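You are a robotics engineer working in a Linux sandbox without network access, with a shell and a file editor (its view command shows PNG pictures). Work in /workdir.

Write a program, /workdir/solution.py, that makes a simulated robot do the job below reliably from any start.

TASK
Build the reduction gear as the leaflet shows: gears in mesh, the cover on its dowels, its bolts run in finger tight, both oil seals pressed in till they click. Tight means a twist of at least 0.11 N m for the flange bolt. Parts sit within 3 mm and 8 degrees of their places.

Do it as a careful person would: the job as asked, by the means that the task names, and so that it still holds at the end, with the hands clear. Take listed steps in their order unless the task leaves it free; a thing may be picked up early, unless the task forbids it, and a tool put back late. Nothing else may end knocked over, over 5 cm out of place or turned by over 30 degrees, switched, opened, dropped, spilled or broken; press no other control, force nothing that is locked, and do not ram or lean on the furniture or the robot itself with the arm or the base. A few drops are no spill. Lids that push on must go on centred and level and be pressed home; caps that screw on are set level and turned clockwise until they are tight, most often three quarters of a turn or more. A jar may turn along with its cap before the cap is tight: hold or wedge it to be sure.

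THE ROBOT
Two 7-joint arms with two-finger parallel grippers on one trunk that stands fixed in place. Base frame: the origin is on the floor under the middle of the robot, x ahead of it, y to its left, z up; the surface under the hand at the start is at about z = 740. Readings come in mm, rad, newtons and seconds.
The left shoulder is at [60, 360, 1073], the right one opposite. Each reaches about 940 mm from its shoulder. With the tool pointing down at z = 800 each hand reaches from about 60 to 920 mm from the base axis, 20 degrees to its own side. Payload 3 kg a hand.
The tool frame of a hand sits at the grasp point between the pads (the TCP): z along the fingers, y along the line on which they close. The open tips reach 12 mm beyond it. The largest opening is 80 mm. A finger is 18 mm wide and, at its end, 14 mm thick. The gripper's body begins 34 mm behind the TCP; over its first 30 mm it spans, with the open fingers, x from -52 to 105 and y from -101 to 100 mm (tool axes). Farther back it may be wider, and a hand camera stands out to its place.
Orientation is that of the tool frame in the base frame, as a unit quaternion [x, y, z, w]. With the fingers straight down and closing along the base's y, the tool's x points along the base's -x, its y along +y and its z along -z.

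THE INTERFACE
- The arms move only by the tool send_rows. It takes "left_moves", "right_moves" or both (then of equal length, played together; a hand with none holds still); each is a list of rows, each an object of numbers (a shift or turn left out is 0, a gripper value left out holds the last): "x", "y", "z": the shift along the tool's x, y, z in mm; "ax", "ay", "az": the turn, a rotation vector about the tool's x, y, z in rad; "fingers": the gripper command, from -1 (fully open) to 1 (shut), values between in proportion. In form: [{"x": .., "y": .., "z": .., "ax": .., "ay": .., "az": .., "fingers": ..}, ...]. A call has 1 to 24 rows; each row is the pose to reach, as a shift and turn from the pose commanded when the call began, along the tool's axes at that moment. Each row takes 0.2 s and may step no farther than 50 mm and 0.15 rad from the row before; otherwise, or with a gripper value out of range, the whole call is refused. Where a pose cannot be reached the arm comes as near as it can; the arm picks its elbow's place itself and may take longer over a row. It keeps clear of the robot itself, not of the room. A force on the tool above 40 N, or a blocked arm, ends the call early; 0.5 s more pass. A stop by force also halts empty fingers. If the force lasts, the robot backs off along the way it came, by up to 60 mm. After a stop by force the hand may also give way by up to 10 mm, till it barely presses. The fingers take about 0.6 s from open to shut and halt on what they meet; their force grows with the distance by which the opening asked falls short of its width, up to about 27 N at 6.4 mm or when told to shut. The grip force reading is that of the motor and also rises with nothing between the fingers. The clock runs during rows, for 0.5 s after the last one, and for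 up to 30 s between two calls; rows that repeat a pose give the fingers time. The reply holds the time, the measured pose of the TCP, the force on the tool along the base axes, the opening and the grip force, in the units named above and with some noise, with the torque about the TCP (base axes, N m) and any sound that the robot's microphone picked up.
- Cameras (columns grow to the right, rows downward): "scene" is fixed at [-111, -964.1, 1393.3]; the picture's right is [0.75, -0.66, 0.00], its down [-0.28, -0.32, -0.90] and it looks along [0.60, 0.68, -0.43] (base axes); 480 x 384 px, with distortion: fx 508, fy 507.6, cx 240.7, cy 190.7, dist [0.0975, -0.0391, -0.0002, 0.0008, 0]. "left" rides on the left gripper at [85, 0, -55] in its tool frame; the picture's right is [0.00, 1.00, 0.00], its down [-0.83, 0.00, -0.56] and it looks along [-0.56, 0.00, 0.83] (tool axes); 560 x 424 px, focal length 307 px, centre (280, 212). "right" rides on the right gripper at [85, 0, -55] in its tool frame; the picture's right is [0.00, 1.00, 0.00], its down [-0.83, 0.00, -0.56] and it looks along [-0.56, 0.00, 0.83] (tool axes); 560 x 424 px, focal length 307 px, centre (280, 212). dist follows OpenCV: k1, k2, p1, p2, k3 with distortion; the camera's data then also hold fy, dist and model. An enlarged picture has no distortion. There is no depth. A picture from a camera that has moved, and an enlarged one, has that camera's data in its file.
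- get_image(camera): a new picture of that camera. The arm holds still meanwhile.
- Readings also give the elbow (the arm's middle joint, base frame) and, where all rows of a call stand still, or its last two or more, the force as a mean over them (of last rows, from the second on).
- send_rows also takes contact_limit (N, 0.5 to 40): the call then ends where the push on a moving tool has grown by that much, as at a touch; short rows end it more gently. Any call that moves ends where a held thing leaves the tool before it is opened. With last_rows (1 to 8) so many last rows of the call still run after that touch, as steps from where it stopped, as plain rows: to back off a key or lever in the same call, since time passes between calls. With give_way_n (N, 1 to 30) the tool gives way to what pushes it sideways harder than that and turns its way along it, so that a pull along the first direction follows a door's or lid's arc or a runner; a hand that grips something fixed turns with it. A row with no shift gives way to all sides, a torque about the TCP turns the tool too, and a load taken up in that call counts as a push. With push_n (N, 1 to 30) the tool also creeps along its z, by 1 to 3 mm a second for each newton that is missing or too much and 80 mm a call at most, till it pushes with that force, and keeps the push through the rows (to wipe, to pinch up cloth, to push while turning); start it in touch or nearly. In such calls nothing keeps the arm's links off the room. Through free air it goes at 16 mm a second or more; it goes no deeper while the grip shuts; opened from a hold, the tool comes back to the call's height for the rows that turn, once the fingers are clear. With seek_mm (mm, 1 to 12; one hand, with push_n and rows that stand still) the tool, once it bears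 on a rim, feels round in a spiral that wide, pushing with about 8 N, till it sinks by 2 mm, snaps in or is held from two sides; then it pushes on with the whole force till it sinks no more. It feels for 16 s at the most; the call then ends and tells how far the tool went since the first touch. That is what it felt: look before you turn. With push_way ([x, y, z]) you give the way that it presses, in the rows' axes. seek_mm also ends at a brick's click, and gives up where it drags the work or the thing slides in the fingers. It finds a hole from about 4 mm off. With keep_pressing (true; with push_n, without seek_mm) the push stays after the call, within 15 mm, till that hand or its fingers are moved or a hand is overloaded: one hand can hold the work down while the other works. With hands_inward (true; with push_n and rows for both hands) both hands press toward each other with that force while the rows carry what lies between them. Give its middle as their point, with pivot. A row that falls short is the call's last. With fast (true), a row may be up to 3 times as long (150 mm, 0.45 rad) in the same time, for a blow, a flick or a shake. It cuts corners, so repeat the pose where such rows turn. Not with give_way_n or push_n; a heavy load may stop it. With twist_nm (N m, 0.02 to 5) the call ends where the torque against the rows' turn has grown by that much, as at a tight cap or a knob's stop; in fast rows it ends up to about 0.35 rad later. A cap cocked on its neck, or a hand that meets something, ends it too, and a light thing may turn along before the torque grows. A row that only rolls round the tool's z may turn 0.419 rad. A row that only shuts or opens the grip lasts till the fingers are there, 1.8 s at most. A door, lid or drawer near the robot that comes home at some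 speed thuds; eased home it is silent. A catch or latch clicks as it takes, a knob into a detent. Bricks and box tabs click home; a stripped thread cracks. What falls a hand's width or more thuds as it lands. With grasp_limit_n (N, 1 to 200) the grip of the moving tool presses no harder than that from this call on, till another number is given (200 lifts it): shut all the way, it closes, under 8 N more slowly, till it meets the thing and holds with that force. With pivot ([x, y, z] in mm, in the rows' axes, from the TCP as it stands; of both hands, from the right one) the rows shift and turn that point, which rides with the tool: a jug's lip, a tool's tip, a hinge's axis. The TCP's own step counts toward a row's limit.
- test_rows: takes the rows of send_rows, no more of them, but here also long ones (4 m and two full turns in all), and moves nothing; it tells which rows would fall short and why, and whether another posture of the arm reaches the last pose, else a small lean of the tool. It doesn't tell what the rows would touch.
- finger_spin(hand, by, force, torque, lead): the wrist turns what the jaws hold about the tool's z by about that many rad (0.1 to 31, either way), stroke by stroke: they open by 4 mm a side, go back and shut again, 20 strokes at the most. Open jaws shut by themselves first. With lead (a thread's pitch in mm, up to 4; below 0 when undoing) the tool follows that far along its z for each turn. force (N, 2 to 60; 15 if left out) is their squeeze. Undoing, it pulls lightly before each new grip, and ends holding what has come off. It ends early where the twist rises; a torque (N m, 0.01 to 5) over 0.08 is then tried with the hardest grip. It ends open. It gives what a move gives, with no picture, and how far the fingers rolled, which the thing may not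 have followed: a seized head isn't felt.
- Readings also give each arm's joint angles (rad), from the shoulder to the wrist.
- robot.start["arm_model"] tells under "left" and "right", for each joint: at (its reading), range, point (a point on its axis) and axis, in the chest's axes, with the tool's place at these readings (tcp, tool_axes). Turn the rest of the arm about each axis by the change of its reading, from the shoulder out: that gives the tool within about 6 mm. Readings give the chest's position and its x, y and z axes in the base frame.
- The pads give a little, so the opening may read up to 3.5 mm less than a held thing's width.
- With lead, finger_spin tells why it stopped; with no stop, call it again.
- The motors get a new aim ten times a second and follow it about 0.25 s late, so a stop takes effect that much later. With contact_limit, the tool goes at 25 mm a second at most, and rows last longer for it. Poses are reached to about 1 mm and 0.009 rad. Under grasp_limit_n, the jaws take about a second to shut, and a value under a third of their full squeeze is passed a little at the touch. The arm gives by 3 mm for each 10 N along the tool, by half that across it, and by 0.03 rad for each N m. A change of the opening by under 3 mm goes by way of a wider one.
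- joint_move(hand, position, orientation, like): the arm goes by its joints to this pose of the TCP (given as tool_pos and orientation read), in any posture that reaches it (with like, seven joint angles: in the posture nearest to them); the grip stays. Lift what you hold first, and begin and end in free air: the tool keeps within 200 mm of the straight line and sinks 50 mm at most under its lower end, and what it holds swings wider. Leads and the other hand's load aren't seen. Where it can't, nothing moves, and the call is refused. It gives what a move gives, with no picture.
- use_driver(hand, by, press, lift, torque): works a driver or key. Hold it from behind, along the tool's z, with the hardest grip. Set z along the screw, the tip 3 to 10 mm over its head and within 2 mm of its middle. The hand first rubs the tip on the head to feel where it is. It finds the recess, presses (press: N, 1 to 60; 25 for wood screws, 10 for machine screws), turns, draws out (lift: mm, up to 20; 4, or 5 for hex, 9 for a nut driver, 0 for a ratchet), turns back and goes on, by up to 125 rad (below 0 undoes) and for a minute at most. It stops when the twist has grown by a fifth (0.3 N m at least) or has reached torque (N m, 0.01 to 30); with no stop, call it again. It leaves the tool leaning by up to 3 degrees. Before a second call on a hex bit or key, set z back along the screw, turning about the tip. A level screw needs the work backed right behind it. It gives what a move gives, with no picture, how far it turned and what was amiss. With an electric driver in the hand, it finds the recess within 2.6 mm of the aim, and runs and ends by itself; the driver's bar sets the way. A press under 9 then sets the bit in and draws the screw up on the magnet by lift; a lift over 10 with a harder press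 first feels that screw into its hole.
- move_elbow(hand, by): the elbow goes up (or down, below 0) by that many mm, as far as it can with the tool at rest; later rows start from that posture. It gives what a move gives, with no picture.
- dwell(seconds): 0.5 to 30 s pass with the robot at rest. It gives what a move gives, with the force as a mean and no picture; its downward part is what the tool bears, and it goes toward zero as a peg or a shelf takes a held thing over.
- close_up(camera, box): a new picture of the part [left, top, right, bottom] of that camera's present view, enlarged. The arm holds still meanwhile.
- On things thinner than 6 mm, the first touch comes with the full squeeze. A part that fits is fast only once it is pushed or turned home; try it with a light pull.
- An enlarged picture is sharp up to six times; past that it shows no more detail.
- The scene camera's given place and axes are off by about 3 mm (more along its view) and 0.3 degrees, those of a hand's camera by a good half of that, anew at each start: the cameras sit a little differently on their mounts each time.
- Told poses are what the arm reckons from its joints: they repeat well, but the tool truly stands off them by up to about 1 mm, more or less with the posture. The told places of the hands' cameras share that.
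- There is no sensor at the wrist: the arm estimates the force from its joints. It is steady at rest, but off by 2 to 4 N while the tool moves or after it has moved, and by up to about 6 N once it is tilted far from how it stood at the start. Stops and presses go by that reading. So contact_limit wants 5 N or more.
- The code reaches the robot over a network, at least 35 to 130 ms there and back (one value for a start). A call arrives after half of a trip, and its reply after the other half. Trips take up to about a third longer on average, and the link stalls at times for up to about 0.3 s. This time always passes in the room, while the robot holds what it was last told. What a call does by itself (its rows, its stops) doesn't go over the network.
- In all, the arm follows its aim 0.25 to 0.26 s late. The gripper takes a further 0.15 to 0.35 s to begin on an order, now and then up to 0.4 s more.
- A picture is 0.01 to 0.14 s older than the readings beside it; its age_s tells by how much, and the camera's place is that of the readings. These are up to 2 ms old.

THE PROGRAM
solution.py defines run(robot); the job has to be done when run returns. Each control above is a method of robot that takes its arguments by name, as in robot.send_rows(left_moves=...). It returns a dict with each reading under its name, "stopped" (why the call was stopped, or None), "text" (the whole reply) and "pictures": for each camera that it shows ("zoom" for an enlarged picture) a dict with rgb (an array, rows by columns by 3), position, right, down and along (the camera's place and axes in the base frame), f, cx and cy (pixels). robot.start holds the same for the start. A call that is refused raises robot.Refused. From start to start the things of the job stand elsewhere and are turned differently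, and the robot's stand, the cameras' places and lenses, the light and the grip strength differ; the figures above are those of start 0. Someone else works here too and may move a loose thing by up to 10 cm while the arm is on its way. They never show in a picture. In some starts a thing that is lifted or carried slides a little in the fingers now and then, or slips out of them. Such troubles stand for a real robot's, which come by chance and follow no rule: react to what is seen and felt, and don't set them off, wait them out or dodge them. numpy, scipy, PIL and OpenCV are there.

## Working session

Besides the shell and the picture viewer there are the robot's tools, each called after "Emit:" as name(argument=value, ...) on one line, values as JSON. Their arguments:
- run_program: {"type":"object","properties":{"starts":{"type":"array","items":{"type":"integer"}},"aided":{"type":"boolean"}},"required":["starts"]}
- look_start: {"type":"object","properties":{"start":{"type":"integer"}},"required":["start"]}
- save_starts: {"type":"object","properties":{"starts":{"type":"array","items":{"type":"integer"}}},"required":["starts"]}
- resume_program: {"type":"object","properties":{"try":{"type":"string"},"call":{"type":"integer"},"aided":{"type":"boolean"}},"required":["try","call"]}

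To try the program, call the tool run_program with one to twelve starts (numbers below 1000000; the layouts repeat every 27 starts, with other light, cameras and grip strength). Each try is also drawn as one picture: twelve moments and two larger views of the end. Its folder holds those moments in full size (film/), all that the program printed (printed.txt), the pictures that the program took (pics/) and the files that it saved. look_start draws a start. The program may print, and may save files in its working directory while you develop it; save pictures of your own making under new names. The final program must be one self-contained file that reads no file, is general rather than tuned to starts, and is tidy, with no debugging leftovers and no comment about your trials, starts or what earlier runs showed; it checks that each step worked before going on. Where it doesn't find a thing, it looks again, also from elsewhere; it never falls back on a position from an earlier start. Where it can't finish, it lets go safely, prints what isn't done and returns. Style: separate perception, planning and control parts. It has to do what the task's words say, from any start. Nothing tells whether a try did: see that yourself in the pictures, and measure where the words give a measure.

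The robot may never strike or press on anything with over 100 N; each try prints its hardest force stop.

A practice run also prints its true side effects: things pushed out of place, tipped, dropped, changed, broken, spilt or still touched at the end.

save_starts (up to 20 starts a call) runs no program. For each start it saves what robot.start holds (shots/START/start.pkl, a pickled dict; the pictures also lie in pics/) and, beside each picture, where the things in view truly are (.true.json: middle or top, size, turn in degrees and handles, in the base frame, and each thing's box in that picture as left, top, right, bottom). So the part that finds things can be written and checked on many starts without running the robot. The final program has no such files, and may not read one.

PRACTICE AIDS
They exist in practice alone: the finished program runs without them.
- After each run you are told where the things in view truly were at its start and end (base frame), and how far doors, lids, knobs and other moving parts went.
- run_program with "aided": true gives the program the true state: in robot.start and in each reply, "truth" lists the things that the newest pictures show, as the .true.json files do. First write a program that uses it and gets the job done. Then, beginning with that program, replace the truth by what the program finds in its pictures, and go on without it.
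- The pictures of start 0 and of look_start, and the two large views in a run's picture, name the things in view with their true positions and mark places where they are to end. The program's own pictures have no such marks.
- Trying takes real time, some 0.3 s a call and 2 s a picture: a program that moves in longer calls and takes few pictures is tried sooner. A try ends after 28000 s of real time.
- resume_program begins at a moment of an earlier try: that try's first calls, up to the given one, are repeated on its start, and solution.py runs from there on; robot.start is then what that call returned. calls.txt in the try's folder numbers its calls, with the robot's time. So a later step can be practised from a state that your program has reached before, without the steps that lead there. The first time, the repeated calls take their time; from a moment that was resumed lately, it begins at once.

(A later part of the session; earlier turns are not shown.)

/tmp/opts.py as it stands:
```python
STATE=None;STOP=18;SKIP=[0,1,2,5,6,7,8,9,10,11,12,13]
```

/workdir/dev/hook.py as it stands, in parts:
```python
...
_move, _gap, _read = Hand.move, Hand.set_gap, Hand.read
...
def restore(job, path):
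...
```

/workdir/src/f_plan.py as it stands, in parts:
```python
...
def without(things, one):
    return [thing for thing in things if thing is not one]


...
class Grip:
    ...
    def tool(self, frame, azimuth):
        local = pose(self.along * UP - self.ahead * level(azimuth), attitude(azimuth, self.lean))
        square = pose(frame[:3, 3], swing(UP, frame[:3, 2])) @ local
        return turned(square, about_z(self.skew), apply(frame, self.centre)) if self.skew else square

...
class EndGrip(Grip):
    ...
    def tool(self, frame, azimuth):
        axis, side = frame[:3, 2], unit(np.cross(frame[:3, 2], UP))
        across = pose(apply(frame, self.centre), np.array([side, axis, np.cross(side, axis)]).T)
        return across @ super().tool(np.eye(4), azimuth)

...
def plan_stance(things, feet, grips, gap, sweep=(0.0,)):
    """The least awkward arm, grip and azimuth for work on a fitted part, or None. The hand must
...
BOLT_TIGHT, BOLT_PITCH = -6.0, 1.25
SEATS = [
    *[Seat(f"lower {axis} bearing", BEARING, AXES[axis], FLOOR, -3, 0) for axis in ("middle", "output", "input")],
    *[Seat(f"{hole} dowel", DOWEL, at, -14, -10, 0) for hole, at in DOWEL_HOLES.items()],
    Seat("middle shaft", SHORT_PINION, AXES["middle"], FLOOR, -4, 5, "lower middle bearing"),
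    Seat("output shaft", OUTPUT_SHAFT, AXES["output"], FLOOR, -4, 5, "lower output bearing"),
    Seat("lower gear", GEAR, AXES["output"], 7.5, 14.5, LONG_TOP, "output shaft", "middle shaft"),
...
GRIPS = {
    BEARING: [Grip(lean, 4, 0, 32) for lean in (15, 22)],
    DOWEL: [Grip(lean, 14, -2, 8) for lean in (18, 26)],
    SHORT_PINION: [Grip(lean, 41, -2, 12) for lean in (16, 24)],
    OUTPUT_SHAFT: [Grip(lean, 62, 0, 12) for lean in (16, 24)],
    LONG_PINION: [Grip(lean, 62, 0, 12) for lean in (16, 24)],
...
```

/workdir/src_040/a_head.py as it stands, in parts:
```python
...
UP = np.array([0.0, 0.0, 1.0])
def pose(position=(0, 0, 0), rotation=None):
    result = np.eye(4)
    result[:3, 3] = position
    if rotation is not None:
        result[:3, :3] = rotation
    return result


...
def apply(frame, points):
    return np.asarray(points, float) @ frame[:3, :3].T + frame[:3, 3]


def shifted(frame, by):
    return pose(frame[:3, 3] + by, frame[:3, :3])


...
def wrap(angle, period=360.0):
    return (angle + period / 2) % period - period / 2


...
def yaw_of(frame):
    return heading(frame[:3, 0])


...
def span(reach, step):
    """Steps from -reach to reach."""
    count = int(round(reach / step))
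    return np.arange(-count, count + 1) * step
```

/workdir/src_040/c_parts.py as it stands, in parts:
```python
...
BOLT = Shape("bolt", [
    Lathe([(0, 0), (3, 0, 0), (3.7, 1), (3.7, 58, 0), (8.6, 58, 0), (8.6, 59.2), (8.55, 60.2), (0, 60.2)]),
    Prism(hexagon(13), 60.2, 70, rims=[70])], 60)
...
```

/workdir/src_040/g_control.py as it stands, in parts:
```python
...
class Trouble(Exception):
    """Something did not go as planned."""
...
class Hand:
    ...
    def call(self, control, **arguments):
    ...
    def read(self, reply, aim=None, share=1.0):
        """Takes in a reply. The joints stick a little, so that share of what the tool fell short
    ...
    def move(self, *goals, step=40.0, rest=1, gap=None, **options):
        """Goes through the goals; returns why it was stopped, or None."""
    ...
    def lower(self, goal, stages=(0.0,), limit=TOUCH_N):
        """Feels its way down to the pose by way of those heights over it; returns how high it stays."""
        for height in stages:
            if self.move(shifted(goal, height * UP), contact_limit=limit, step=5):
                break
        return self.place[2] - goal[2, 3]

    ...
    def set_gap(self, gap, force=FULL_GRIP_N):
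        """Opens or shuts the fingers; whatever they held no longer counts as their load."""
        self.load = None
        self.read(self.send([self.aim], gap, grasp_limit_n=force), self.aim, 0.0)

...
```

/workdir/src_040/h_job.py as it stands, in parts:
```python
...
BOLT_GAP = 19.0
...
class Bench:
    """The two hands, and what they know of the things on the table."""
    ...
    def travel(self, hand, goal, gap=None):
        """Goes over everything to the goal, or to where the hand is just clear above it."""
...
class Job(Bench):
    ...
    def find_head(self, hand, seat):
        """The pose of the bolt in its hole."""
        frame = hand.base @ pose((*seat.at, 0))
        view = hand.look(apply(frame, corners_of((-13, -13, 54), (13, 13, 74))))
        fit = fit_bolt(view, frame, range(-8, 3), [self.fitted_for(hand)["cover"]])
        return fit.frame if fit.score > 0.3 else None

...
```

```bash
cd /workdir; cat src/g_control.py; cat dev/x_torque.py; cat dev/go.sh; cat dev/build.sh; cat dev/hook.py; cat dev/x_full.py
```

```text
# ======================================================================================
# Control
# ======================================================================================

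ROW_KEYS = ("x", "y", "z", "ax", "ay", "az")
ROWS_A_CALL = 24
ROW_TURN_RAD = 0.13
TOUCH_N = 6.0
FULL_GRIP_N = 200.0
OUT_OF_REACH = "out of reach"
PLAIN_POSTURE = [0.0, 0.3, 0.0, 2.1, 0.0, 0.7, -2.6]


class Trouble(Exception):
    """Something did not go as planned."""


@dataclass
class Load:
    """A part between the fingers: its pose in the tool's frame, and the opening that holds it."""
    shape: Shape
    held: np.ndarray
    grip: Grip
    gap: float

    @property
    def points(self):
        return apply(self.held, self.shape.skin)


class Hand:
    """One arm with its gripper and its camera. tool is where the hand reads that it is, and aim
    is the pose from which the next rows are counted. Both are told as the camera's data tell
    them, which stand off the arm's own readings by offset. base is the pose of the housing's base
    as this hand sees it, and sounds collects all that is heard."""

    def __init__(self, robot, sign, sounds):
        self.robot, self.sign, self.sounds = robot, sign, sounds
        self.side = "left" if sign == LEFT else "right"
        self.correction, self.offset = np.eye(4), np.zeros(3)
        self.base, self.load = None, None
        self.read(robot.start)

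    def call(self, control, **arguments):
        try:
            reply = getattr(self.robot, control)(**arguments)
        except self.robot.Refused as refusal:
            raise Trouble(f"{control} was refused: {refusal}") from refusal
        for line in reply["text"].splitlines():
            if line.startswith("heard"):
                self.sounds += re.findall("[a-z]+", line)[1:]
        return reply

    def read(self, reply, aim=None, share=1.0):
        """Takes in a reply. The joints stick a little, so that share of what the tool fell short
        of its aim is made up for in the next move."""
        rotation = Rotation.from_quat(reply[f"{self.side}_orientation"]).as_matrix()
        self.tool = pose(reply[f"{self.side}_tool_pos"] + self.offset, rotation)
        self.joints = reply[f"{self.side}_joint angles"]
        self.gap = float(reply[f"{self.side}_finger_gap"])
        if aim is None or np.linalg.norm(turn_of(aim[:3, :3] @ rotation.T)) > 0.012:
            aim = self.tool
        self.aim = shifted(aim, share * (self.tool[:3, 3] - aim[:3, 3]))
        if self.load is not None and self.gap < self.load.gap - 3:
            lost, self.load = self.load, None
            raise Trouble(f"the {lost.shape.name} slipped out of the fingers")

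    @property
    def place(self):
        return self.tool[:3, 3]

    @property
    def winding(self):
        """How far the upper arm or the forearm has rolled from the plain posture; 1 is far."""
        return max(abs(self.joints[2]) / 1.4, abs(self.joints[4]) / 2.3)

    def rows_through(self, goals, step):
        """Poses that lead through the goals in straight lines."""
        rows, last = [], self.aim
        for goal in goals:
            shift, twist = goal[:3, 3] - last[:3, 3], turn_of(goal[:3, :3] @ last[:3, :3].T)
            count = int(max(np.linalg.norm(shift) / step, np.linalg.norm(twist) / ROW_TURN_RAD)) + 1
            for share in np.arange(1, count + 1) / count:
                rows.append(pose(last[:3, 3] + share * shift, turn(share * twist) @ last[:3, :3]))
            last = goal
        return rows

    def send(self, frames, gap=None, **options):
        """One call of rows to the poses, with the fingers that far open if gap is given."""
        steps = [inverse(self.aim) @ frame for frame in frames]
        rows = [dict(zip(ROW_KEYS, map(float, [*step[:3, 3], *turn_of(step[:3, :3])]))) for step in steps]
        if gap is not None:
            rows = [dict(row, fingers=float(1 - gap / 40)) for row in rows]
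        return self.call("send_rows", **{f"{self.side}_moves": rows}, **options)

    def move(self, *goals, step=40.0, rest=1, gap=None, **options):
        """Goes through the goals; returns why it was stopped, or None."""
        frames = self.rows_through(goals, step) + [goals[-1]] * rest
        for first in range(0, len(frames), ROWS_A_CALL):
            chunk = frames[first:first + ROWS_A_CALL]
            reply = self.send(chunk, gap, **options)
            stopped = reply["stopped"] or (OUT_OF_REACH if OUT_OF_REACH in reply["text"] else None)
            self.read(reply, chunk[-1], 1.0 if stopped else 0.6)
            if stopped:
                return stopped
        return None

    def nudge(self, by, **options):
        return self.move(shifted(self.aim, by), **options)

    def lower(self, goal, stages=(0.0,), limit=TOUCH_N):
        """Feels its way down to the pose by way of those heights over it; returns how high it stays."""
        for height in stages:
            if self.move(shifted(goal, height * UP), contact_limit=limit, step=5):
                break
        return self.place[2] - goal[2, 3]

    def reaches(self, goal, within, limit=TOUCH_N):
        """Whether it gets down to the pose. The force is read poorly, so a first touch may be none."""
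        return any(self.lower(goal, limit=limit) < within for _ in range(2))

    def push_down(self, force, pull=None):
        """Presses down with that force, and then perhaps draws the fingertips along."""
        way = self.aim[:3, :3].T @ -UP
        rows = [] if pull is None else self.rows_through([shifted(self.aim, pull)], 4)
        self.read(self.send([self.aim] * 8 + rows, push_n=force, push_way=way.tolist()))

    def swing_to(self, goal):
        """Goes to the pose by the joints, and arrives in the plain posture."""
        self.read(self.call("joint_move", hand=self.side, position=(goal[:3, 3] - self.offset).tolist(),
                            orientation=Rotation.from_matrix(goal[:3, :3]).as_quat().tolist(), like=PLAIN_POSTURE))

    def set_gap(self, gap, force=FULL_GRIP_N):
        """Opens or shuts the fingers; whatever they held no longer counts as their load."""
        self.load = None
        self.read(self.send([self.aim], gap, grasp_limit_n=force), self.aim, 0.0)

    def look(self, points=None):
        """Takes a picture, enlarged to the points if there are any."""
        if points is None:
            picture = self.call("get_image", camera=self.side)["pictures"][self.side]
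        else:
            box = picture_box(self.tool @ CAMERA_MOUNT @ self.correction, points)
            picture = self.call("close_up", camera=self.side, box=box)["pictures"]["zoom"]
        view = View(picture, self.correction, self.gap)
        drift = view.tool[:3, 3] - self.place
        self.tool, self.aim, self.offset = view.tool, shifted(self.aim, drift), self.offset + drift
        return view

_ri = Job.run_in
def _measure(job, seat):
    _ri(job, seat)
    bolt = job.fitted[seat.name]
    feet = [apply(job.base, (*seat.at, h)) for h in (seat.home, BOLT_TIGHT)]
    sign, grip, middle = plan_stance(without(job.things, bolt), feet, GRIPS[BOLT], BOLT_GAP, span(35, 5))
    hand = job.call_on(sign); hover = grip.tool(hand.base @ pose((*seat.at, 22)), middle)
    job.travel(hand, hover, BOLT_GAP); frame = job.find_head(hand, seat); foot = frame[:3, 3].copy()
    start = middle + 10 + wrap(yaw_of(frame) + grip.phase - middle - 10, 60)
    print('MEASURE', seat.name, 'lean', grip.lean, 'middle', middle, 'start', start, 'yaw', yaw_of(frame))
    hand.lower(grip.tool(pose(foot), start), (12, 4, 0))
    res = {}
    for shut in (False, True):
        hand.move(grip.tool(pose(foot), start + 3)); hand.move(grip.tool(pose(foot), start))
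        if shut: hand.set_gap(0, BOLT_GRIP_N)
        for a in (0, 2, 4, 6, 8, 10, 13, 16, 20, 24):
            _move(hand, grip.tool(pose(foot), start - a), rest=3)
            res[shut, a] = (hand.reply[hand.side + '_torque'][2], hand.gap)
        hand.move(hand.aim, gap=BOLT_GAP, rest=4)
        if shut: print('  after opening Tz', hand.reply[hand.side + '_torque'][2])
    for a in (0, 2, 4, 6, 8, 10, 13, 16, 20, 24): print('  turn', a, 'open', res[False, a], 'shut', res[True, a], 'diff', round(res[True, a][0] - res[False, a][0], 2))
    hand.move(hand.aim, shifted(hand.aim, 22 * UP), gap=BOLT_GAP, step=10)
    job.travel(hand, hover, BOLT_GAP); print('  yaw after', yaw_of(job.find_head(hand, seat)))
Job.run_in = _measure
#!/bin/bash
# go.sh STATE STOP [experiment]
cd /workdir; if [ "$1" = "-" ]; then S=None; else S="'/workdir/runs/$1.state'"; fi
echo "STATE=$S;STOP=$2;SKIP=[$SKIP]" > /tmp/opts.py; dev/build.sh /tmp/opts.py dev/x_full.py ${@:3}
#!/bin/bash
# build.sh [experiment.py]
cd /workdir
if [ -z "$1" ]; then cat src/[a-y]_*.py > solution.py; else cat src/[a-y]_*.py dev/hook.py "$@" > solution.py; fi
python -c "import ast;ast.parse(open('solution.py').read())" && wc -l solution.py


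# ---------------- development hook (not part of the final program) ----------------
import sys, pickle, os, time, traceback, io
from PIL import Image
np.set_printoptions(precision=2, suppress=True, linewidth=170)
class DEV: n = 0; t = 0; pic = 0; base = np.eye(4); last_rows = 0; tests = False; verbose = True
class Spy:
    def __init__(s, robot):
        s._r = robot; s.Refused = robot.Refused; s.start = robot.start; DEV.t = robot.start['time_s']
    def __getattr__(s, name):
        f = getattr(s._r, name)
        def call(**kw):
            rep = f(**kw); DEV.n += 1; DEV.t = rep.get('time_s', DEV.t)
            if name == 'send_rows': DEV.last_rows = DEV.n
            extra = [l for l in rep['text'].split('\n') if l and not l.startswith(('left_', 'right_', 'chest', 'time_s')) and 'joints allow' not in l]
            if name not in ('close_up', 'get_image') and (rep.get('stopped') or extra) and (name != 'test_rows' or DEV.tests):
                
                msg = ' | '.join(extra).replace('; the commanded pose now lies on the row\'s line, as far along as the tool got', '').replace('the force on the tool changed by as much as was asked', 'touch')
                if not (name == 'send_rows' and msg.endswith('touch') and len(extra) == 1): print(f'    [{DEV.n} {name} t={DEV.t}]', msg[:500])
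            return rep
        return call
def keep(view, name):
    pickle.dump({k: v for k, v in dict(view.__dict__, _slopes={}, _maps={}).items() if k not in ('tones', 'free_pixels')}, open(name + '.pkl', 'wb'))
def rel(frame):
    f = inverse(DEV.base) @ frame
    return f'{f[:3,3]} yaw {yaw_of(f):.1f} tilt {np.degrees(f[:2,2])}'
def draw(view, shape, frame, others, name):
    im = np.clip(255 * (view.rgb / 255.) ** .8, 0, 255).astype(np.uint8)
    P, D = visible_edges(view, shape, frame, others)
    if len(P):
        o = apply(frame, P); u = view.project(o); off, su = view.nearest_edges(u, view.normals(o, D @ frame[:3, :3].T), 2)
        for p, s in zip(u, su * np.exp(-(off / 2) ** 2)): cv2.circle(im, tuple(int(a) for a in np.round(p * 16)), 12, (0, 255, 0) if s > .4 else (255, 0, 0), -1, cv2.LINE_AA, 4)
    Image.fromarray(im).save(name + '.jpg', quality=88)
_depth = [0]
def _logged(f, kind):
    def g(views, shape, *a, **k):
        _depth[0] += 1
        try: fit = f(views, shape, *a, **k)
        finally: _depth[0] -= 1
        if _depth[0] == 0 and shape is not BASE or (_depth[0] == 0 and DEV.base[2, 3]):
            view = views if kind in ('held', 'standing', 'seated', 'bolt') else views[-1]
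            frame = view.tool @ fit.frame if kind == 'held' else fit.frame
            others = k.get('others', next((x for x in a if isinstance(x, list) and x and isinstance(x[0], tuple)), ()))
            name = f'v{DEV.n:04d}_{DEV.pic}'; DEV.pic += 1
            draw(view, shape, frame, others, name); keep(view, name)
            if kind == 'stray': keep(views[0], name + 'a'); draw(views[0], shape, frame, (), name + 'a'); print('     middle', apply(frame, shape.middle), 'axis', frame[:3, 2])
            if kind == 'held':
                d = view.tool @ a[0]; az = view.tool[:3, 1]; A = np.array([np.cross(az, UP), az, UP]); p = UP * a[1]
                print(f'  {name} held {shape.name} {fit.score:.2f} moved {A @ (apply(frame, p) - apply(d, p))} turned {np.degrees(A @ turn_of(frame[:3,:3] @ d[:3,:3].T))} gap {view.gap}')
            else: print(f'  {name} {kind} {shape.name} {fit.score:.2f} {rel(frame)}')
        return fit
    return g
refine, best_fit, fit_standing, fit_held = _logged(refine, 'refine'), _logged(best_fit, 'best'), _logged(fit_standing, 'standing'), _logged(fit_held, 'held')
fit_seated, fit_stray = _logged(fit_seated, 'seated'), _logged(fit_stray, 'stray')
_fb = _logged(lambda view, shape, frame, heights, others, f=fit_bolt: f(view, frame, heights, others), 'bolt')
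fit_bolt = lambda view, frame, heights, others: _fb(view, BOLT, frame, heights, others)
def _quiet(f):
    def g(*a, **k):
        _depth[0] += 1
        try: return f(*a, **k)
        finally: _depth[0] -= 1
    return g
match_flats = _quiet(match_flats)
_gf = _quiet(Bench.guess_falls)
def _guess(self, hand, views, shape):
    for k, v in enumerate(views): keep(v, f'search{DEV.n:04d}_{k}')
    save_state(self, f'search{DEV.n:04d}')
    t = time.time(); r = _gf(self, hand, views, shape)
    print(f'  search{DEV.n:04d} {hand.side} guesses', len(r), round(time.time() - t), 's', ' | '.join(f'{f.middle.round(0)}' for f in r[:6]))
    return r
Bench.guess_falls = _guess
_sh = Bench.shove
def _shove(self, hand, move):
    print(f'  SHOVE {hand.side} {move.part.kind.name} strain {move.strain:.1f} by {move.target[:3,3] - move.part.foot} from {move.pick[:3,3]}'); _sh(self, hand, move)
Bench.shove = _shove
_ps = plan_step
def plan_step(things, loose, parts, *a):
    t = time.time(); r = _ps(things, loose, parts, *a)
    if r is None or time.time() - t > 8: print('  plan_step', 'NONE' if r is None else '', round(time.time() - t), 's')
    return r
_move, _gap, _read = Hand.move, Hand.set_gap, Hand.read
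def _r(self, reply, *a, **k):
    self.reply = reply; self.force = np.array(reply[self.side + '_ft_force']); return _read(self, reply, *a, **k)
def _m(self, *goals, **k):
    r = _move(self, *goals, **k)
    e = self.tool[:3, 3] - goals[-1][:3, 3]
    if DEV.verbose and 'contact_limit' not in k and (r or np.linalg.norm(e) > 4):
        print(f'  {DEV.n} move {self.side} z {self.tool[2,3]-DEV.base[2,3]:.1f} err {e} F {self.force} gap {self.gap} j {np.array(self.joints)}', {a: b for a, b in k.items() if a not in ('step', 'rest', 'gap')})
    if k.get('rest') == 0 and self.gap > 12.5: print(f'  {DEV.n} stroke gap {self.gap} T {self.reply[self.side+"_torque"]}')
    return r
def _g(self, gap, *a, **k):
    _gap(self, gap, *a, **k)
    if DEV.verbose and a != (BOLT_GRIP_N,): print(f'  {DEV.n} gap {gap} -> {self.gap} gf {self.reply[self.side+"_gripper_force"]} F {self.force}')
_lower, _push = Hand.lower, Hand.push_down
def _l(self, goal, *a, **k):
    r = _lower(self, goal, *a, **k)
    if DEV.verbose: print(f'  {DEV.n} lower err {self.tool[:3,3]-goal[:3,3]} F {self.force}' + (f' j {np.array(self.joints)} bend {wrist_bend(self.tool, self.sign):.0f}' if not 0 < lean_of(self.tool) < 30 or self.joints[5] < 0.1 else ''))
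    return r
def _pd(self, f, *a):
    p = self.place.copy(); _push(self, f, *a); print(f'  {DEV.n} push went {self.place - p} z {self.place[2] - self.base[2,3]:.1f} F {self.force}')
Hand.move, Hand.set_gap, Hand.lower, Hand.read, Hand.push_down = _m, _g, _l, _r, _pd
KINDS = {k.name: k for k in list(globals().values()) if isinstance(k, (Shape, Furniture))}
class Pk(pickle.Pickler):
    def persistent_id(s, o): return o.name if isinstance(o, (Shape, Furniture)) else None
class Unpk(pickle.Unpickler):
    def persistent_load(s, name): return KINDS[name]
def save_state(job, name):
    things = job.things
    mem = {s: [({k: v for k, v in dict(m.view.__dict__, _slopes={}, _maps={}).items() if k not in ('tones', 'free_pixels')}, [dict(t.__dict__) for t in m.things]) for m in ms] for s, ms in job.memories.items()}
    st = dict(n=DEV.n, things=[dict(t.__dict__) for t in things], fitted={k: things.index(t) for k, t in job.fitted.items() if t in things}, base=job.base,
              hands={s: (h.correction, h.base) for s, h in job.hands.items()}, mem=mem)
    with open(name + '.state', 'wb') as f: Pk(f).dump(st)
def dump(job, name):
    job.hands[LEFT].robot.dwell(seconds=0.5); save_state(job, name)
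    print('STATE', name, 'call', DEV.n, 't', DEV.t, 'wall', round(time.time() - T0))
def restore(job, path):
    st = Unpk(open(path, 'rb')).load(); DEV.n = st['n']
    job.things = [Thing(**t) for t in st['things']]; job.fitted = {k: job.things[i] for k, i in st['fitted'].items()}
    job.base = DEV.base = st['base']; job.sounds += ['snap'] * sum('seal' in k for k in job.fitted)
    for s, h in job.hands.items(): h.correction, h.base = st['hands'][s]
    for s, ms in st.get('mem', {}).items():
        job.memories[s] = []
        for d, feet in ms:
            v = View.__new__(View); v.__dict__ = d; m = Memory(v, [Thing(**t) for t in feet]); job.memories[s].append(m)
def begin(robot):
    global T0; T0 = time.time()
    sys.stdout = open('log.txt', 'w', buffering=1)
    return Spy(robot)
_pick = Bench.pick
def _p(self, hand, move):
    DEV.base = hand.base
    pl = move.target @ inverse(move.part.frame) @ move.pick
    print(f'  plan {hand.side} {move.part.kind.name} strain {move.strain:.1f} lean {move.grip.lean} pick {azimuth_of(move.pick, hand.sign):.0f} place {azimuth_of(pl, hand.sign):.0f}', f'DETOUR to {move.target[:3,3]}' if move.detour else '')
    return _pick(self, hand, move)
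Bench.pick = _p
def joints(h): return np.array(h.reply[h.side + '_joint angles'])

_sw = Hand.swing_to
def _s(self, goal):
    a = joints(self); _sw(self, goal); print('  straighten', a, joints(self))
Hand.swing_to = _s
_run, _survey, _mount = run, Bench.survey, Job.mount
def _sv(job):
    if STATE: return restore(job, STATE)
    _survey(job); DEV.base = job.base
    for h in job.hands.values(): print(h.side, h.correction[:3, 3], turn_of(h.correction[:3, :3]) * 1000, h.base[:3, 3], round(yaw_of(h.base), 2))
    print('; '.join(f'{t.kind.name} {t.foot[0]:.0f},{t.foot[1]:.0f},{yaw_of(t.frame):.0f}' for t in job.things))
    dump(job, 's00')
def _mt(job, seat):
    i = SEATS.index(seat)
    if seat.name in job.fitted or i in SKIP or i >= STOP: return
    print('==', seat.name); _mount(job, seat); dump(job, f's{i+1:02d}')
Bench.survey, Job.mount = _sv, _mt
def run(robot):
    robot = begin(robot)
    try: _run(robot)
    except Exception: traceback.print_exc(file=sys.stdout)
    print('END call', DEV.n, 't', DEV.t, 'wall', round(time.time() - T0))
```

```bash
cd /workdir; ls runs | tail -20; ls runs/041_start91; cat runs/041_start91/printed.txt | tail -80
```

```text
037_start67
037_start68
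037_start69
037_start70
038_start63
039_start67
040_start71
040_start72
040_start73
040_start81
040_start82
040_start83
040_start84
040_start85
040_start86
040_start87
040_start88
040_start89
041_start90
041_start91
calls.txt
film
film.png
log.txt
pics
printed.txt
s00.state
s04.state
s05.state
s15.state
s16.state
s17.state
s18.state
search0109.state
search0109_0.pkl
search0109_1.pkl
search0109_2.pkl
search0109_3.pkl
search0109_4.pkl
solution.py
v0044_0.jpg
v0044_0.pkl
v0048_1.jpg
v0048_1.pkl
v0057_2.jpg
v0057_2.pkl
v0058_3.jpg
v0058_3.pkl
v0065_4.jpg
v0065_4.pkl
v0070_5.jpg
v0070_5.pkl
v0079_6.jpg
v0079_6.pkl
v0080_7.jpg
v0080_7.pkl
v0087_8.jpg
v0087_8.pkl
v0092_9.jpg
v0092_9.pkl
v0109_10.jpg
v0109_10.pkl
v0113_11.jpg
v0113_11.pkl
v0113_11a.jpg
v0113_11a.pkl
v0113_12.jpg
v0113_12.pkl
v0117_13.jpg
v0117_13.pkl
v0117_13a.jpg
v0117_13a.pkl
v0117_14.jpg
v0117_14.pkl
v0125_15.jpg
v0125_15.pkl
v0126_16.jpg
v0126_16.pkl
v0133_17.jpg
v0133_17.pkl
v0138_18.jpg
v0138_18.pkl
v0145_19.jpg
v0145_19.pkl
v0146_20.jpg
v0146_20.pkl
v0153_21.jpg
v0153_21.pkl
v0155_22.jpg
v0155_22.pkl
v0280_23.jpg
v0280_23.pkl
v0288_24.jpg
v0288_24.pkl
v0321_25.jpg
v0321_25.pkl
v0326_26.jpg
v0326_26.pkl
v0333_27.jpg
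v0333_27.pkl
v0334_28.jpg
v0334_28.pkl
v0341_29.jpg
v0341_29.pkl
v0344_30.jpg
v0344_30.pkl
v0469_31.jpg
v0469_31.pkl
v0477_32.jpg
v0477_32.pkl
v0510_33.jpg
v0510_33.pkl
v0516_34.jpg
v0516_34.pkl
v0523_35.jpg
v0523_35.pkl
v0524_36.jpg
v0524_36.pkl
v0531_37.jpg
v0531_37.pkl
v0534_38.jpg
v0534_38.pkl
v0658_39.jpg
v0658_39.pkl
v0666_40.jpg
v0666_40.pkl
v0699_41.jpg
v0699_41.pkl
```

```bash
cd /workdir; cat runs/041_start91/printed.txt | tail -30; tail -110 runs/041_start91/log.txt; grep STATE runs/041_start90/log.txt; grep STATE runs/041_start91/log.txt; sed -n 25,40p src/c_parts.py; sed -n 400,470p src/f_plan.py
```

```text
  v0125_15 held cover 0.73 moved [-0.26  0.32 -0.26] turned [ 0.01 -0.04  0.21] gap 27.3
  v0126_16 refine base 0.00 [0. 0. 0.] yaw 0.0 tilt [0. 0.]
  130 lower err [ 0.59 -0.25  0.61] F [-0.6 -1.5 -6.2]
  131 gap 32.0 -> 32.4 gf 0.0 F [-1.1 -0.7  0.1]
  v0133_17 seated cover 0.79 [ 0.09 -0.    0.91] yaw 0.1 tilt [0.57 0.08]
STATE s15 call 136 t 246.6 wall 305
== right bolt
  v0138_18 standing bolt 0.89 [ -77.92 -403.88  -19.7 ] yaw -0.7 tilt [ 0.   -0.03]
  plan right bolt strain 37.8 lean 10 pick -31 place 4 
  140 lower err [ 0.4  -0.04  0.1 ] F [ 0.8  0.5 -0.6]
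  141 lower err [ 0.5  -0.14 -0.2 ] F [-0.1  0.  -1.3]
  142 gap 0 -> 12.1 gf 35.0 F [ 0.1  0.1 -1.2]
  v0145_19 held bolt 0.73 moved [-0.28  0.19 -0.33] turned [0.16 0.31 0.31] gap 12.1
  v0146_20 refine cover 0.71 [ 0.5  -0.    0.65] yaw 0.0 tilt [ 0.01 -0.02]
  150 lower err [-0.21  0.03 -0.64] F [-1.8  1.7 -0.5]
  151 gap 17.0 -> 17.2 gf 0.1 F [-1.  0.  0.]
  v0153_21 seated bolt 0.77 [  0.32 -82.33   0.43] yaw 34.0 tilt [0. 0.]
  v0155_22 bolt bolt 0.70 [  0.11 -82.54   0.18] yaw -25.9 tilt [0. 0.]
  158 lower err [ 0.06 -0.37  0.11] F [ 0.  -0.2  0.1]
  277 stroke gap 13.7 T [0.08, 0.28, 0.01]
  v0280_23 bolt bolt 0.70 [  0.17 -82.49  -6.16] yaw 31.8 tilt [0. 0.]
  283 lower err [ 0.23 -0.15  0.34] F [ 0.5 -0.8 -0.5]
  285 stroke gap 13.7 T [-0.03, 0.1, 0.07]
  v0288_24 bolt bolt 0.72 [  0.11 -82.56  -5.86] yaw -29.0 tilt [0. 0.]
MEASURE right bolt lean 10 middle -60 start -58.89462607399528 yaw -28.894626073995287
  291 lower err [-0.39  0.19  0.14] F [ 0.6 -0.3 -0.8]
  after opening Tz 0.12
  turn 0 open (-0.16, 18.7) shut (-0.05, 12.5) diff 0.11
  turn 2 open (0.2, 18.7) shut (0.07, 12.5) diff -0.13
  turn 4 open (0.08, 18.7) shut (0.2, 12.5) diff 0.12
  turn 6 open (0.24, 18.7) shut (0.14, 12.5) diff -0.1
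  turn 8 open (0.11, 18.7) shut (0.14, 12.5) diff 0.03
  turn 10 open (0.26, 18.7) shut (0.21, 12.9) diff -0.05
  turn 13 open (-0.02, 18.7) shut (0.08, 13.3) diff 0.1
  turn 16 open (0.04, 18.7) shut (0.07, 13.3) diff 0.03
  turn 20 open (0.0, 18.7) shut (0.1, 13.7) diff 0.1
  turn 24 open (0.07, 18.7) shut (0.04, 13.7) diff -0.03
  v0321_25 bolt bolt 0.71 [  0.06 -82.46  -5.89] yaw -30.8 tilt [0. 0.]
  yaw after -30.73680512712433
STATE s16 call 324 t 600.9 wall 684
== near bolt
  v0326_26 standing bolt 0.88 [ -77.74 -356.19  -19.55] yaw 119.1 tilt [ 0.03 -0.07]
  plan right bolt strain 38.3 lean 10 pick -31 place 16 
  328 lower err [-0.05  0.68 -0.57] F [ 0.5 -0.7 -1.2]
  329 lower err [-0.05  0.48  0.03] F [-0.9  0.4 -0.3]
  330 gap 0 -> 12.1 gf 35.7 F [-0.9  0.4 -0.5]
  v0333_27 held bolt 0.67 moved [-0.24  0.15 -0.07] turned [ 0.18  0.41 -0.47] gap 12.1
  v0334_28 refine cover 0.62 [0.32 0.17 0.13] yaw 0.1 tilt [ 0.01 -0.  ]
  338 lower err [ 0.14 -0.2   0.08] F [ 1.7 -2.6 -0.5]
  339 gap 17.0 -> 17.2 gf 0.0 F [ 1.2 -1.  -1.9]
  v0341_29 seated bolt 0.74 [-36.94  30.19   0.36] yaw 166.4 tilt [0. 0.]
  v0344_30 bolt bolt 0.74 [-37.51  29.98   0.68] yaw -14.0 tilt [0. 0.]
  347 lower err [ 0.06 -0.16 -0.41] F [-2.   1.3  1.3]
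  466 stroke gap 13.7 T [-0.06, -0.23, -0.12]
  v0469_31 bolt bolt 0.68 [-37.53  30.05  -4.68] yaw -13.6 tilt [0. 0.]
  472 lower err [0.12 0.25 0.54] F [-2.5  0.6  1. ]
  474 stroke gap 13.7 T [-0.19, -0.27, -0.12]
  v0477_32 bolt bolt 0.70 [-37.62  29.92  -5.06] yaw -14.0 tilt [0. 0.]
MEASURE near bolt lean 28 middle 10 start 16.097096315922784 yaw -13.902903684077215
  480 lower err [-0.24  0.12 -0.07] F [-1.9  1.7  0.6]
  after opening Tz -0.25
  turn 0 open (-0.2, 19.5) shut (-0.09, 12.5) diff 0.11
  turn 2 open (-0.14, 19.5) shut (-0.01, 12.5) diff 0.13
  turn 4 open (-0.16, 19.5) shut (-0.03, 12.5) diff 0.13
  turn 6 open (-0.16, 19.5) shut (-0.1, 12.5) diff 0.06
  turn 8 open (-0.17, 19.5) shut (-0.1, 12.5) diff 0.07
  turn 10 open (-0.11, 19.5) shut (-0.02, 12.9) diff 0.09
  turn 13 open (-0.16, 19.5) shut (0.06, 13.3) diff 0.22
  turn 16 open (-0.12, 19.5) shut (-0.08, 13.3) diff 0.04
  turn 20 open (-0.15, 19.5) shut (-0.16, 13.7) diff -0.01
  turn 24 open (-0.18, 19.5) shut (-0.15, 13.7) diff 0.03
  v0510_33 bolt bolt 0.68 [-37.33  30.    -5.15] yaw -15.7 tilt [0. 0.]
  yaw after -15.565824829257323
STATE s17 call 513 t 946.2 wall 1019
== far bolt
  v0516_34 standing bolt 0.89 [ -77.23 -308.18  -19.71] yaw -1.1 tilt [0.03 0.  ]
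  plan right bolt strain 50.5 lean 28 pick -31 place 12 
  518 lower err [-0.16  0.24 -0.4 ] F [-0.2  0.5 -0.2]
  519 lower err [0.04 0.34 0.6 ] F [ 1.1  0.7 -0.8]
  520 gap 0 -> 12.1 gf 35.0 F [ 1.2  1.1 -1.4]
  v0523_35 held bolt 0.62 moved [-0.28  0.16  0.16] turned [-0.    0.17  0.66] gap 12.1
  v0524_36 refine cover 0.79 [ 0.87 -0.19  0.86] yaw 0.2 tilt [ 0.01 -0.  ]
  528 lower err [-0.23 -0.05 -1.49] F [ 0.3 -2.1 -3.4]
  529 gap 17.0 -> 17.2 gf 0.1 F [ 0.2  0.1 -0.9]
  v0531_37 seated bolt 0.67 [37.81 30.04  0.41] yaw 43.0 tilt [0. 0.]
  v0534_38 bolt bolt 0.61 [37.58 29.82  0.73] yaw -17.1 tilt [0. 0.]
  537 lower err [-0.13 -0.15 -0.28] F [-1.3  1.   0.5]
  655 stroke gap 14.0 T [-0.11, -0.32, -0.24]
  v0658_39 bolt bolt 0.66 [37.62 29.82 -4.94] yaw -18.4 tilt [0. 0.]
  661 lower err [ 0.23 -0.15 -0.61] F [0.3 1.7 2. ]
  663 stroke gap 13.7 T [-0.16, -0.4, -0.18]
  v0666_40 bolt bolt 0.58 [37.53 29.77 -5.2 ] yaw -18.4 tilt [0. 0.]
MEASURE far bolt lean 20 middle -20 start 11.67871254927681 yaw -18.32128745072319
  669 lower err [ 0.06 -0.15  0.37] F [-1.8  0.1  1.1]
  after opening Tz -0.11
  turn 0 open (-0.16, 18.7) shut (-0.18, 12.5) diff -0.02
  turn 2 open (-0.11, 18.7) shut (0.0, 12.5) diff 0.11
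  turn 4 open (-0.07, 18.7) shut (-0.08, 12.5) diff -0.01
  turn 6 open (-0.03, 18.7) shut (-0.03, 12.5) diff 0.0
  turn 8 open (-0.05, 18.7) shut (-0.06, 12.9) diff -0.01
  turn 10 open (-0.03, 18.7) shut (-0.08, 12.9) diff -0.05
  turn 13 open (-0.02, 18.7) shut (-0.14, 13.3) diff -0.12
  turn 16 open (-0.1, 18.7) shut (-0.07, 13.3) diff 0.03
  turn 20 open (-0.11, 18.7) shut (-0.08, 13.3) diff 0.03
  turn 24 open (-0.1, 18.7) shut (-0.09, 13.7) diff 0.01
  v0699_41 bolt bolt 0.59 [37.57 29.81 -5.22] yaw -20.6 tilt [0. 0.]
  yaw after -20.497890299411463
STATE s18 call 702 t 1304.9 wall 1542
Not done: lower middle bearing, lower output bearing, lower input bearing, middle shaft, output shaft, lower gear, upper gear, sleeve, input shaft, upper middle bearing, upper output bearing, upper input bearing, output seal, input seal.
END call 703 t 1308.1 wall 1544
STATE s00 call 45 t 90.7 wall 108
STATE s04 call 68 t 125.6 wall 149
STATE s05 call 91 t 158.9 wall 188
STATE s15 call 112 t 196.3 wall 234
STATE s16 call 300 t 522.3 wall 597
STATE s17 call 489 t 855.1 wall 959
STATE s18 call 678 t 1191.0 wall 1404
STATE s00 call 45 t 87.2 wall 107
STATE s04 call 68 t 121.5 wall 145
STATE s05 call 90 t 151.3 wall 182
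STATE s15 call 136 t 246.6 wall 305
STATE s16 call 324 t 600.9 wall 684
STATE s17 call 513 t 946.2 wall 1019
STATE s18 call 702 t 1304.9 wall 1542
    (8.9, 0.5), (8.9, 14.5), (8.5, 15), (6.65, 15), (6.25, 14.5), (6.25, 0.5)])])
SEAL = Shape("seal", [Lathe([
    (12.2, 0, 0), (13, 0.8), (13, 9.2), (12.2, 10), (7.45, 10), (6.6, 9.2), (6.6, 0.8)])])
DOWEL = Shape("dowel", [Lathe([(0, 0), (3, 0, 0), (4, 1.5), (4, 26.5), (3, 28), (0, 28)])])
BOLT = Shape("bolt", [
    Lathe([(0, 0), (3, 0, 0), (3.7, 1), (3.7, 58, 0), (8.6, 58, 0), (8.6, 59.2), (8.55, 60.2), (0, 60.2)]),
    Prism(hexagon(13), 60.2, 70, rims=[70])], 60)
JOURNAL = [(0, 0), (4.5, 0, 0), (6, 2), (6, 10, 0)]
OUTPUT_SHAFT = Shape("output shaft", [
    Lathe(JOURNAL + [(10, 10), (10, 12.5), (6, 12.5, 0), (6, 25.5), (6, 85.8), (4.45, 87.8), (0, 87.8)]),
    Prism(hexagon(14, 0), 12.5, 22.5, rims=[12.5])], 60)
SHORT_PINION = Shape("short pinion shaft", [
    Lathe(JOURNAL + [(9.4, 10, 0), (9.4, 27.5), (6, 27.5, 0), (6, 41.2), (6, 50.8), (4.45, 52.8), (0, 52.8)]),
    Prism(PINION_OUTLINE, 12.5, 24.5, posts=False),
    Prism(hexagon(14, 15), 27.5, 38)], 60)
LONG_PINION = Shape("long pinion shaft", [
    if lies(part.frame) or shape not in RINGS:
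        return None
    for sign, lean, share in product(signs, range(30, 56, 5), (0, 0.3, 0.55, 0.8)):
        away = bearing_from_shoulder(part.foot, sign)
        tool = fingertips(lean, face_height(shape), 0, share * shape.radius).tool(part.frame, away)
        if not EASY_REACH - 40 < stretch(tool, sign) < FULL_REACH:
            continue
        for length, veer in product((45, 30, 18), (0, 35, -35)):
            pull = -length * level(away + veer)
            if around.clearance(apply(part.frame, shape.skin) + pull, 3, table=False) == 3:
                strain = max(around.strain(shifted(tool, by), 0, sign) for by in (0, pull))
                strain += part.doubt(tool) + 30 * share + abs(veer) / 5 + 45 - length
                moves.append(Move(strain, part, sign, None, tool, shifted(part.frame, pull), drag=True))
    return min((move for move in moves if move.strain < 150), key=lambda move: move.strain, default=None)


def mesh_error(mate, shape, foot, yaws):
    """How far, in degrees of a tooth's pitch of 360, a wheel at foot is out of mesh with its mate."""
    toward = heading(mate.foot - foot)
    return wrap(TEETH[shape] * (toward - yaws) + TEETH[mate.kind] * (toward + 180 - yaw_of(mate.frame)) - 180)


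def plan_stance(things, feet, grips, gap, sweep=(0.0,)):
    """The least awkward arm, grip and azimuth for work on a fitted part, or None. The hand must
    have room with the part's foot at each of the feet, and turned by each angle of the sweep."""
    scene, circle, best, least = Scene(things), span(180, 5)[1:], None, np.inf
    for (rank, grip), sign in product(enumerate(grips), (LEFT, RIGHT)):
        strains = np.max([[scene.strain(grip.tool(pose(foot), azimuth), gap, sign) for azimuth in circle]
                          for foot in feet], axis=0)
        worst = np.max([np.roll(strains, -round(angle / 5)) for angle in sweep], axis=0) + 3 * rank
        if worst.min() < least:
            best, least = (sign, grip, circle[worst.argmin()]), worst.min()
    return best


# ======================================================================================
# Planning: the leaflet
# ======================================================================================

@dataclass
class Seat:
    """A part's place in the gear, and how it gets there. The heights are those of the part's foot
    over the base's face: where it comes to rest, where the hand lets go, and where it first meets
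    its seat. guide names the fitted part that leads it there, and mate the one whose teeth it meets."""
    name: str
    shape: Shape
    at: tuple
    home: float
    release: float
    entry: float
    guide: str = None
    mate: str = None


FLOOR = -POCKET_DEPTH
LONG_TOP, SHORT_TOP = FLOOR + OUTPUT_SHAFT.height, FLOOR + SHORT_PINION.height
BOLT_TIGHT, BOLT_PITCH = -6.0, 1.25
SEATS = [
    *[Seat(f"lower {axis} bearing", BEARING, AXES[axis], FLOOR, -3, 0) for axis in ("middle", "output", "input")],
    *[Seat(f"{hole} dowel", DOWEL, at, -14, -10, 0) for hole, at in DOWEL_HOLES.items()],
    Seat("middle shaft", SHORT_PINION, AXES["middle"], FLOOR, -4, 5, "lower middle bearing"),
    Seat("output shaft", OUTPUT_SHAFT, AXES["output"], FLOOR, -4, 5, "lower output bearing"),
    Seat("lower gear", GEAR, AXES["output"], 7.5, 14.5, LONG_TOP, "output shaft", "middle shaft"),
    Seat("upper gear", GEAR, AXES["middle"], 22.5, 25.5, SHORT_TOP, "middle shaft"),
    Seat("sleeve", SLEEVE, AXES["output"], 22.5, 37.5, LONG_TOP, "output shaft"),
    Seat("input shaft", LONG_PINION, AXES["input"], FLOOR, -4, 7, "lower input bearing", "upper gear"),
    Seat("upper middle bearing", BEARING, AXES["middle"], 37.5, 41.5, SHORT_TOP, "middle shaft"),
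    *[Seat(f"upper {axis} bearing", BEARING, AXES[axis], 37.5, 47.5, LONG_TOP, f"{axis} shaft")
      for axis in ("output", "input")],
    Seat("cover", COVER, AXES["middle"], 0, 1, LONG_TOP),
    *[Seat(f"{hole} bolt", BOLT, at, 0, 0.5, 52, "cover") for hole, at in BOLT_HOLES.items()],
```

```bash
cd /workdir; sed -n 1,12p src/c_parts.py; sed -n 42,56p src/c_parts.py; grep -n "class Grip" -A48 src/f_plan.py | head -90; sed -n 280,292p runs/041_start91/calls.txt | cut -c1-200
```

```text
TABLE = 740.0
BASE_HEIGHT = 24.0
POCKET_DEPTH = 5.0

# Places on the housing's base, seen from its middle pocket, with z = 0 on its face.
AXES = {"input": (0.0, 38.3), "middle": (0.0, 0.0), "output": (0.0, -38.3)}
DOWEL_HOLES = {"left": (0.0, 71.5), "near": (-44.0, -20.0)}
BOLT_HOLES = {"right": (0.0, -82.3), "near": (-37.5, 30.0), "far": (37.5, 30.0)}
GEAR_TEETH, PINION_TEETH = 26, 12

GEAR_OUTLINE = cogs(GEAR_TEETH, [(23.5, 1.75), (26.0, 1.3), (27.8, 0.5)])
PINION_OUTLINE = cogs(PINION_TEETH, [(9.5, 1.3), (12.0, 1.3), (13.8, 0.45)])
    Prism(PINION_OUTLINE, 27.5, 39.5, posts=False)], 30)
COVER = Shape("cover", [
    Prism(hull_of_discs([(AXES["input"], 24.5), (AXES["middle"], 35), (AXES["output"], 35)]),
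          0, 52, rims=[52], posts=False),
    Lathe([(0, 52), (14, 52, 0), (14, 70.9), (13, 71.9, 0), (0, 71.9)]),
    *[Lathe([(17.4, 52, 0), (17.4, 60.45), (13.28, 60.45), (13.28, 56.5, 0), (7.2, 56.5), (7.2, 52, 0)], AXES[axis])
      for axis in ("input", "output")],
    *[Lathe([(9.35, 0, 0), (9.35, 52), (4.55, 52), (4.55, 0, 0)], at) for at in BOLT_HOLES.values()],
    *[Lathe([(9.4, 0, 0), (9.4, 13.4), (4.35, 13.4), (4.35, 0, 0)], at) for at in DOWEL_HOLES.values()]], 360)
RINGS = (BEARING, GEAR, SEAL, SLEEVE)
REVERSIBLE = (BEARING, DOWEL, SLEEVE)
TEETH = {GEAR: GEAR_TEETH, SHORT_PINION: PINION_TEETH, LONG_PINION: PINION_TEETH}
HEX_CORNER = {OUTPUT_SHAFT: 0.0, SHORT_PINION: 15.0}
FLATS = {
    GEAR: Shape("bore of the gear", [Prism(hexagon(14.4, 0), 12, 15, rims=[15], posts=False)], 60),
194:class Grip:
195-    """How the fingers hold a part, told as if it stood upright: their lean, the height of their
196-    lowest point over its foot, how far ahead of the TCP its axis is, and its width there. Flats or
197-    teeth ask for azimuths of phase plus a multiple of pitch, counted from the part's yaw. They
198-    come to the part wider than it by spare; to let go they open by slack, with the part higher than
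199-    usual by early. A lying part may be taken askew by skew, as the closing fingers swing it round."""
200-    lean: float
201-    height: float
202-    ahead: float
203-    width: float
204-    phase: float = 0.0
205-    pitch: float = 6.0
206-    spare: float = 9.0
207-    slack: float = 4.0
208-    early: float = 0.0
209-    roll: float = 0.0
210-    skew: float = 0.0
211-
212-    @property
213-    def along(self):
214-        """The height of the TCP over the part's foot."""
215-        return self.height + tip_reach(self.lean)
216-
217-    @property
218-    def centre(self):
219-        """The point of the part's axis that lies between the pads."""
220-        return self.along * UP
221-
222-    @property
223-    def opening(self):
224-        return float(min(self.width + self.spare, OPEN))
225-
226-    @property
227-    def loose(self):
228-        return float(self.width + self.slack)
229-
230-    def tool(self, frame, azimuth):
231-        local = pose(self.along * UP - self.ahead * level(azimuth), attitude(azimuth, self.lean))
232-        square = pose(frame[:3, 3], swing(UP, frame[:3, 2])) @ local
233-        return turned(square, about_z(self.skew), apply(frame, self.centre)) if self.skew else square
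234-
235-    def azimuths(self, frame):
236-        """A lying part can be taken only from its upper side, or aside of that by roll."""
237-        if lies(frame):
238-            return wrap(heading(frame[:3, 2]) + 180 * (self.lean < 0) + span(self.roll, 11))
239-        return wrap(yaw_of(frame) + self.phase + np.arange(0, 359.9, self.pitch))
240-
241-
242-class EndGrip(Grip):
280 538.9 s close_up
281 540.6 s send_rows
282 541.8 s send_rows
283 542.8 s send_rows
284 544.8 s send_rows
285 546.2 s send_rows
286 548.1 s send_rows
287 550.5 s send_rows
288 550.6 s close_up
289 552.4 s send_rows
290 553.5 s send_rows
291 554.5 s send_rows
292 555.5 s send_rows
```

```bash
cd /workdir; cat > dev/x_spin.py <<'EOF'

def _exp(job):
    restore(job, STATE)
    seat = SEATS[15]; bolt = job.fitted[seat.name]
    feet = [apply(job.base, (*seat.at, h)) for h in (seat.home, BOLT_TIGHT)]
    sign, grip, middle = plan_stance(without(job.things, bolt), feet, GRIPS[BOLT], BOLT_GAP, span(35, 5))
    hand = job.hands[sign]; hover = grip.tool(hand.base @ pose((*seat.at, 22)), middle)
    def look(tag):
        job.travel(hand, hover, BOLT_GAP); f = job.find_head(hand, seat); print('YAW', tag, round(yaw_of(f), 1), 'z', round(f[2, 3] - hand.base[2, 3], 2)); return f
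    frame = look('begin')
    for what in PLAN:
        foot = frame[:3, 3].copy()
        start = middle + 10 + wrap(yaw_of(frame) + grip.phase - middle - 10, 60)
        if what[0] == 'stroke':
            hand.lower(grip.tool(pose(foot), start), (12, 4, 0))
            hand.set_gap(0, what[1]); g0 = hand.gap
            _move(hand, grip.tool(pose(foot), start - what[2]), rest=1); print('  stroke', what, g0, hand.gap, hand.reply[hand.side + '_gripper_force'], hand.reply[hand.side + '_torque'])
            hand.move(hand.aim, shifted(hand.aim, 22 * UP), gap=BOLT_GAP, step=10)
        else:
            g = replace(grip, lean=0)
            hand.move(shifted(g.tool(pose(foot), start), 22 * UP))
            hand.lower(g.tool(pose(foot), start), (12, 4, 0))
            rep = hand.call('finger_spin', hand=hand.side, by=what[1], force=what[2], torque=what[3], lead=1.25)
            print('  spin', what, rep['text']); hand.read(rep)
            hand.move(hand.aim, shifted(hand.aim, 22 * UP), gap=BOLT_GAP, step=10)
        frame = look(what)
    raise Trouble('experiment over')
Bench.survey = _exp
EOF
echo "PLAN=[('spin',1.0,15,0.11),('spin',1.0,15,0.15),('spin',1.0,15,0.25),('stroke',200.,24),('stroke',200.,24),('stroke',200.,24),('stroke',25.,24)]" > /tmp/plan.py
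dev/go.sh 041_start91/s16 20 /tmp/plan.py dev/x_spin.py
```

```text
2600 solution.py
```

Emit:
resume_program(try="041_start91", call=288)

```text
start 91: the program ran to its end; ended at 662 s after 59 calls; force stops 0; side effects: none; picture: runs/042_start91/film.png
truly, at the start (base frame, mm): shaft bearing middle [600.0, 128.0, 745.0], turned -61.0 degrees; shaft bearing middle [597.0, 41.0, 745.0], turned -117.0 degrees; shaft bearing middle [622.0, 212.0, 745.0], turned -85.0 degrees; shaft bearing middle [760.0, 157.0, 745.0], turned -117.0 degrees; shaft bearing middle [683.0, 177.0, 745.0], turned -71.0 degrees; shaft bearing middle [751.0, 246.0, 745.0], turned -103.0 degrees; long pinion shaft middle [839.0, 312.0, 788.0], turned -87.0 degrees; short pinion shaft middle [845.0, 188.0, 771.0], turned -87.0 degrees; output shaft middle [842.0, 250.0, 788.0], turned -87.0 degrees; large gear middle [605.0, 382.0, 747.0], turned -104.0 degrees; large gear middle [688.0, 412.0, 747.0], turned -79.0 degrees; spacer sleeve middle [766.0, -319.0, 747.0], turned -79.0 degrees; gear cover middle [846.0, -269.0, 776.0], turned -92.0 degrees; dowel pin middle [632.0, -179.0, 758.0], turned -122.0 degrees; dowel pin middle [609.0, -217.0, 758.0], turned -122.0 degrees; flange bolt middle [713.0, -308.0, 779.0], turned -91.0 degrees
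truly, at the end (base frame, mm): shaft bearing middle [600.0, 128.0, 745.0], turned -61.0 degrees; shaft bearing middle [597.0, 41.0, 745.0], turned -117.0 degrees; shaft bearing middle [622.0, 212.0, 745.0], turned -85.0 degrees; shaft bearing middle [760.0, 157.0, 745.0], turned -117.0 degrees; shaft bearing middle [683.0, 177.0, 745.0], turned -71.0 degrees; shaft bearing middle [751.0, 246.0, 745.0], turned -103.0 degrees; long pinion shaft middle [839.0, 312.0, 788.0], turned -87.0 degrees; short pinion shaft middle [845.0, 188.0, 771.0], turned -87.0 degrees; output shaft middle [842.0, 250.0, 788.0], turned -87.0 degrees; large gear middle [605.0, 382.0, 747.0], turned -104.0 degrees; large gear middle [688.0, 412.0, 747.0], turned -79.0 degrees; spacer sleeve middle [766.0, -319.0, 747.0], turned -79.0 degrees; gear cover middle [787.0, -5.0, 800.0], turned -90.0 degrees; flange bolt middle [713.0, -309.0, 779.0], turned -91.0 degrees; flange bolt middle [713.0, -357.0, 779.0], turned -91.0 degrees; flange bolt middle [790.0, -82.0, 792.0], turned -6.0 degrees
```

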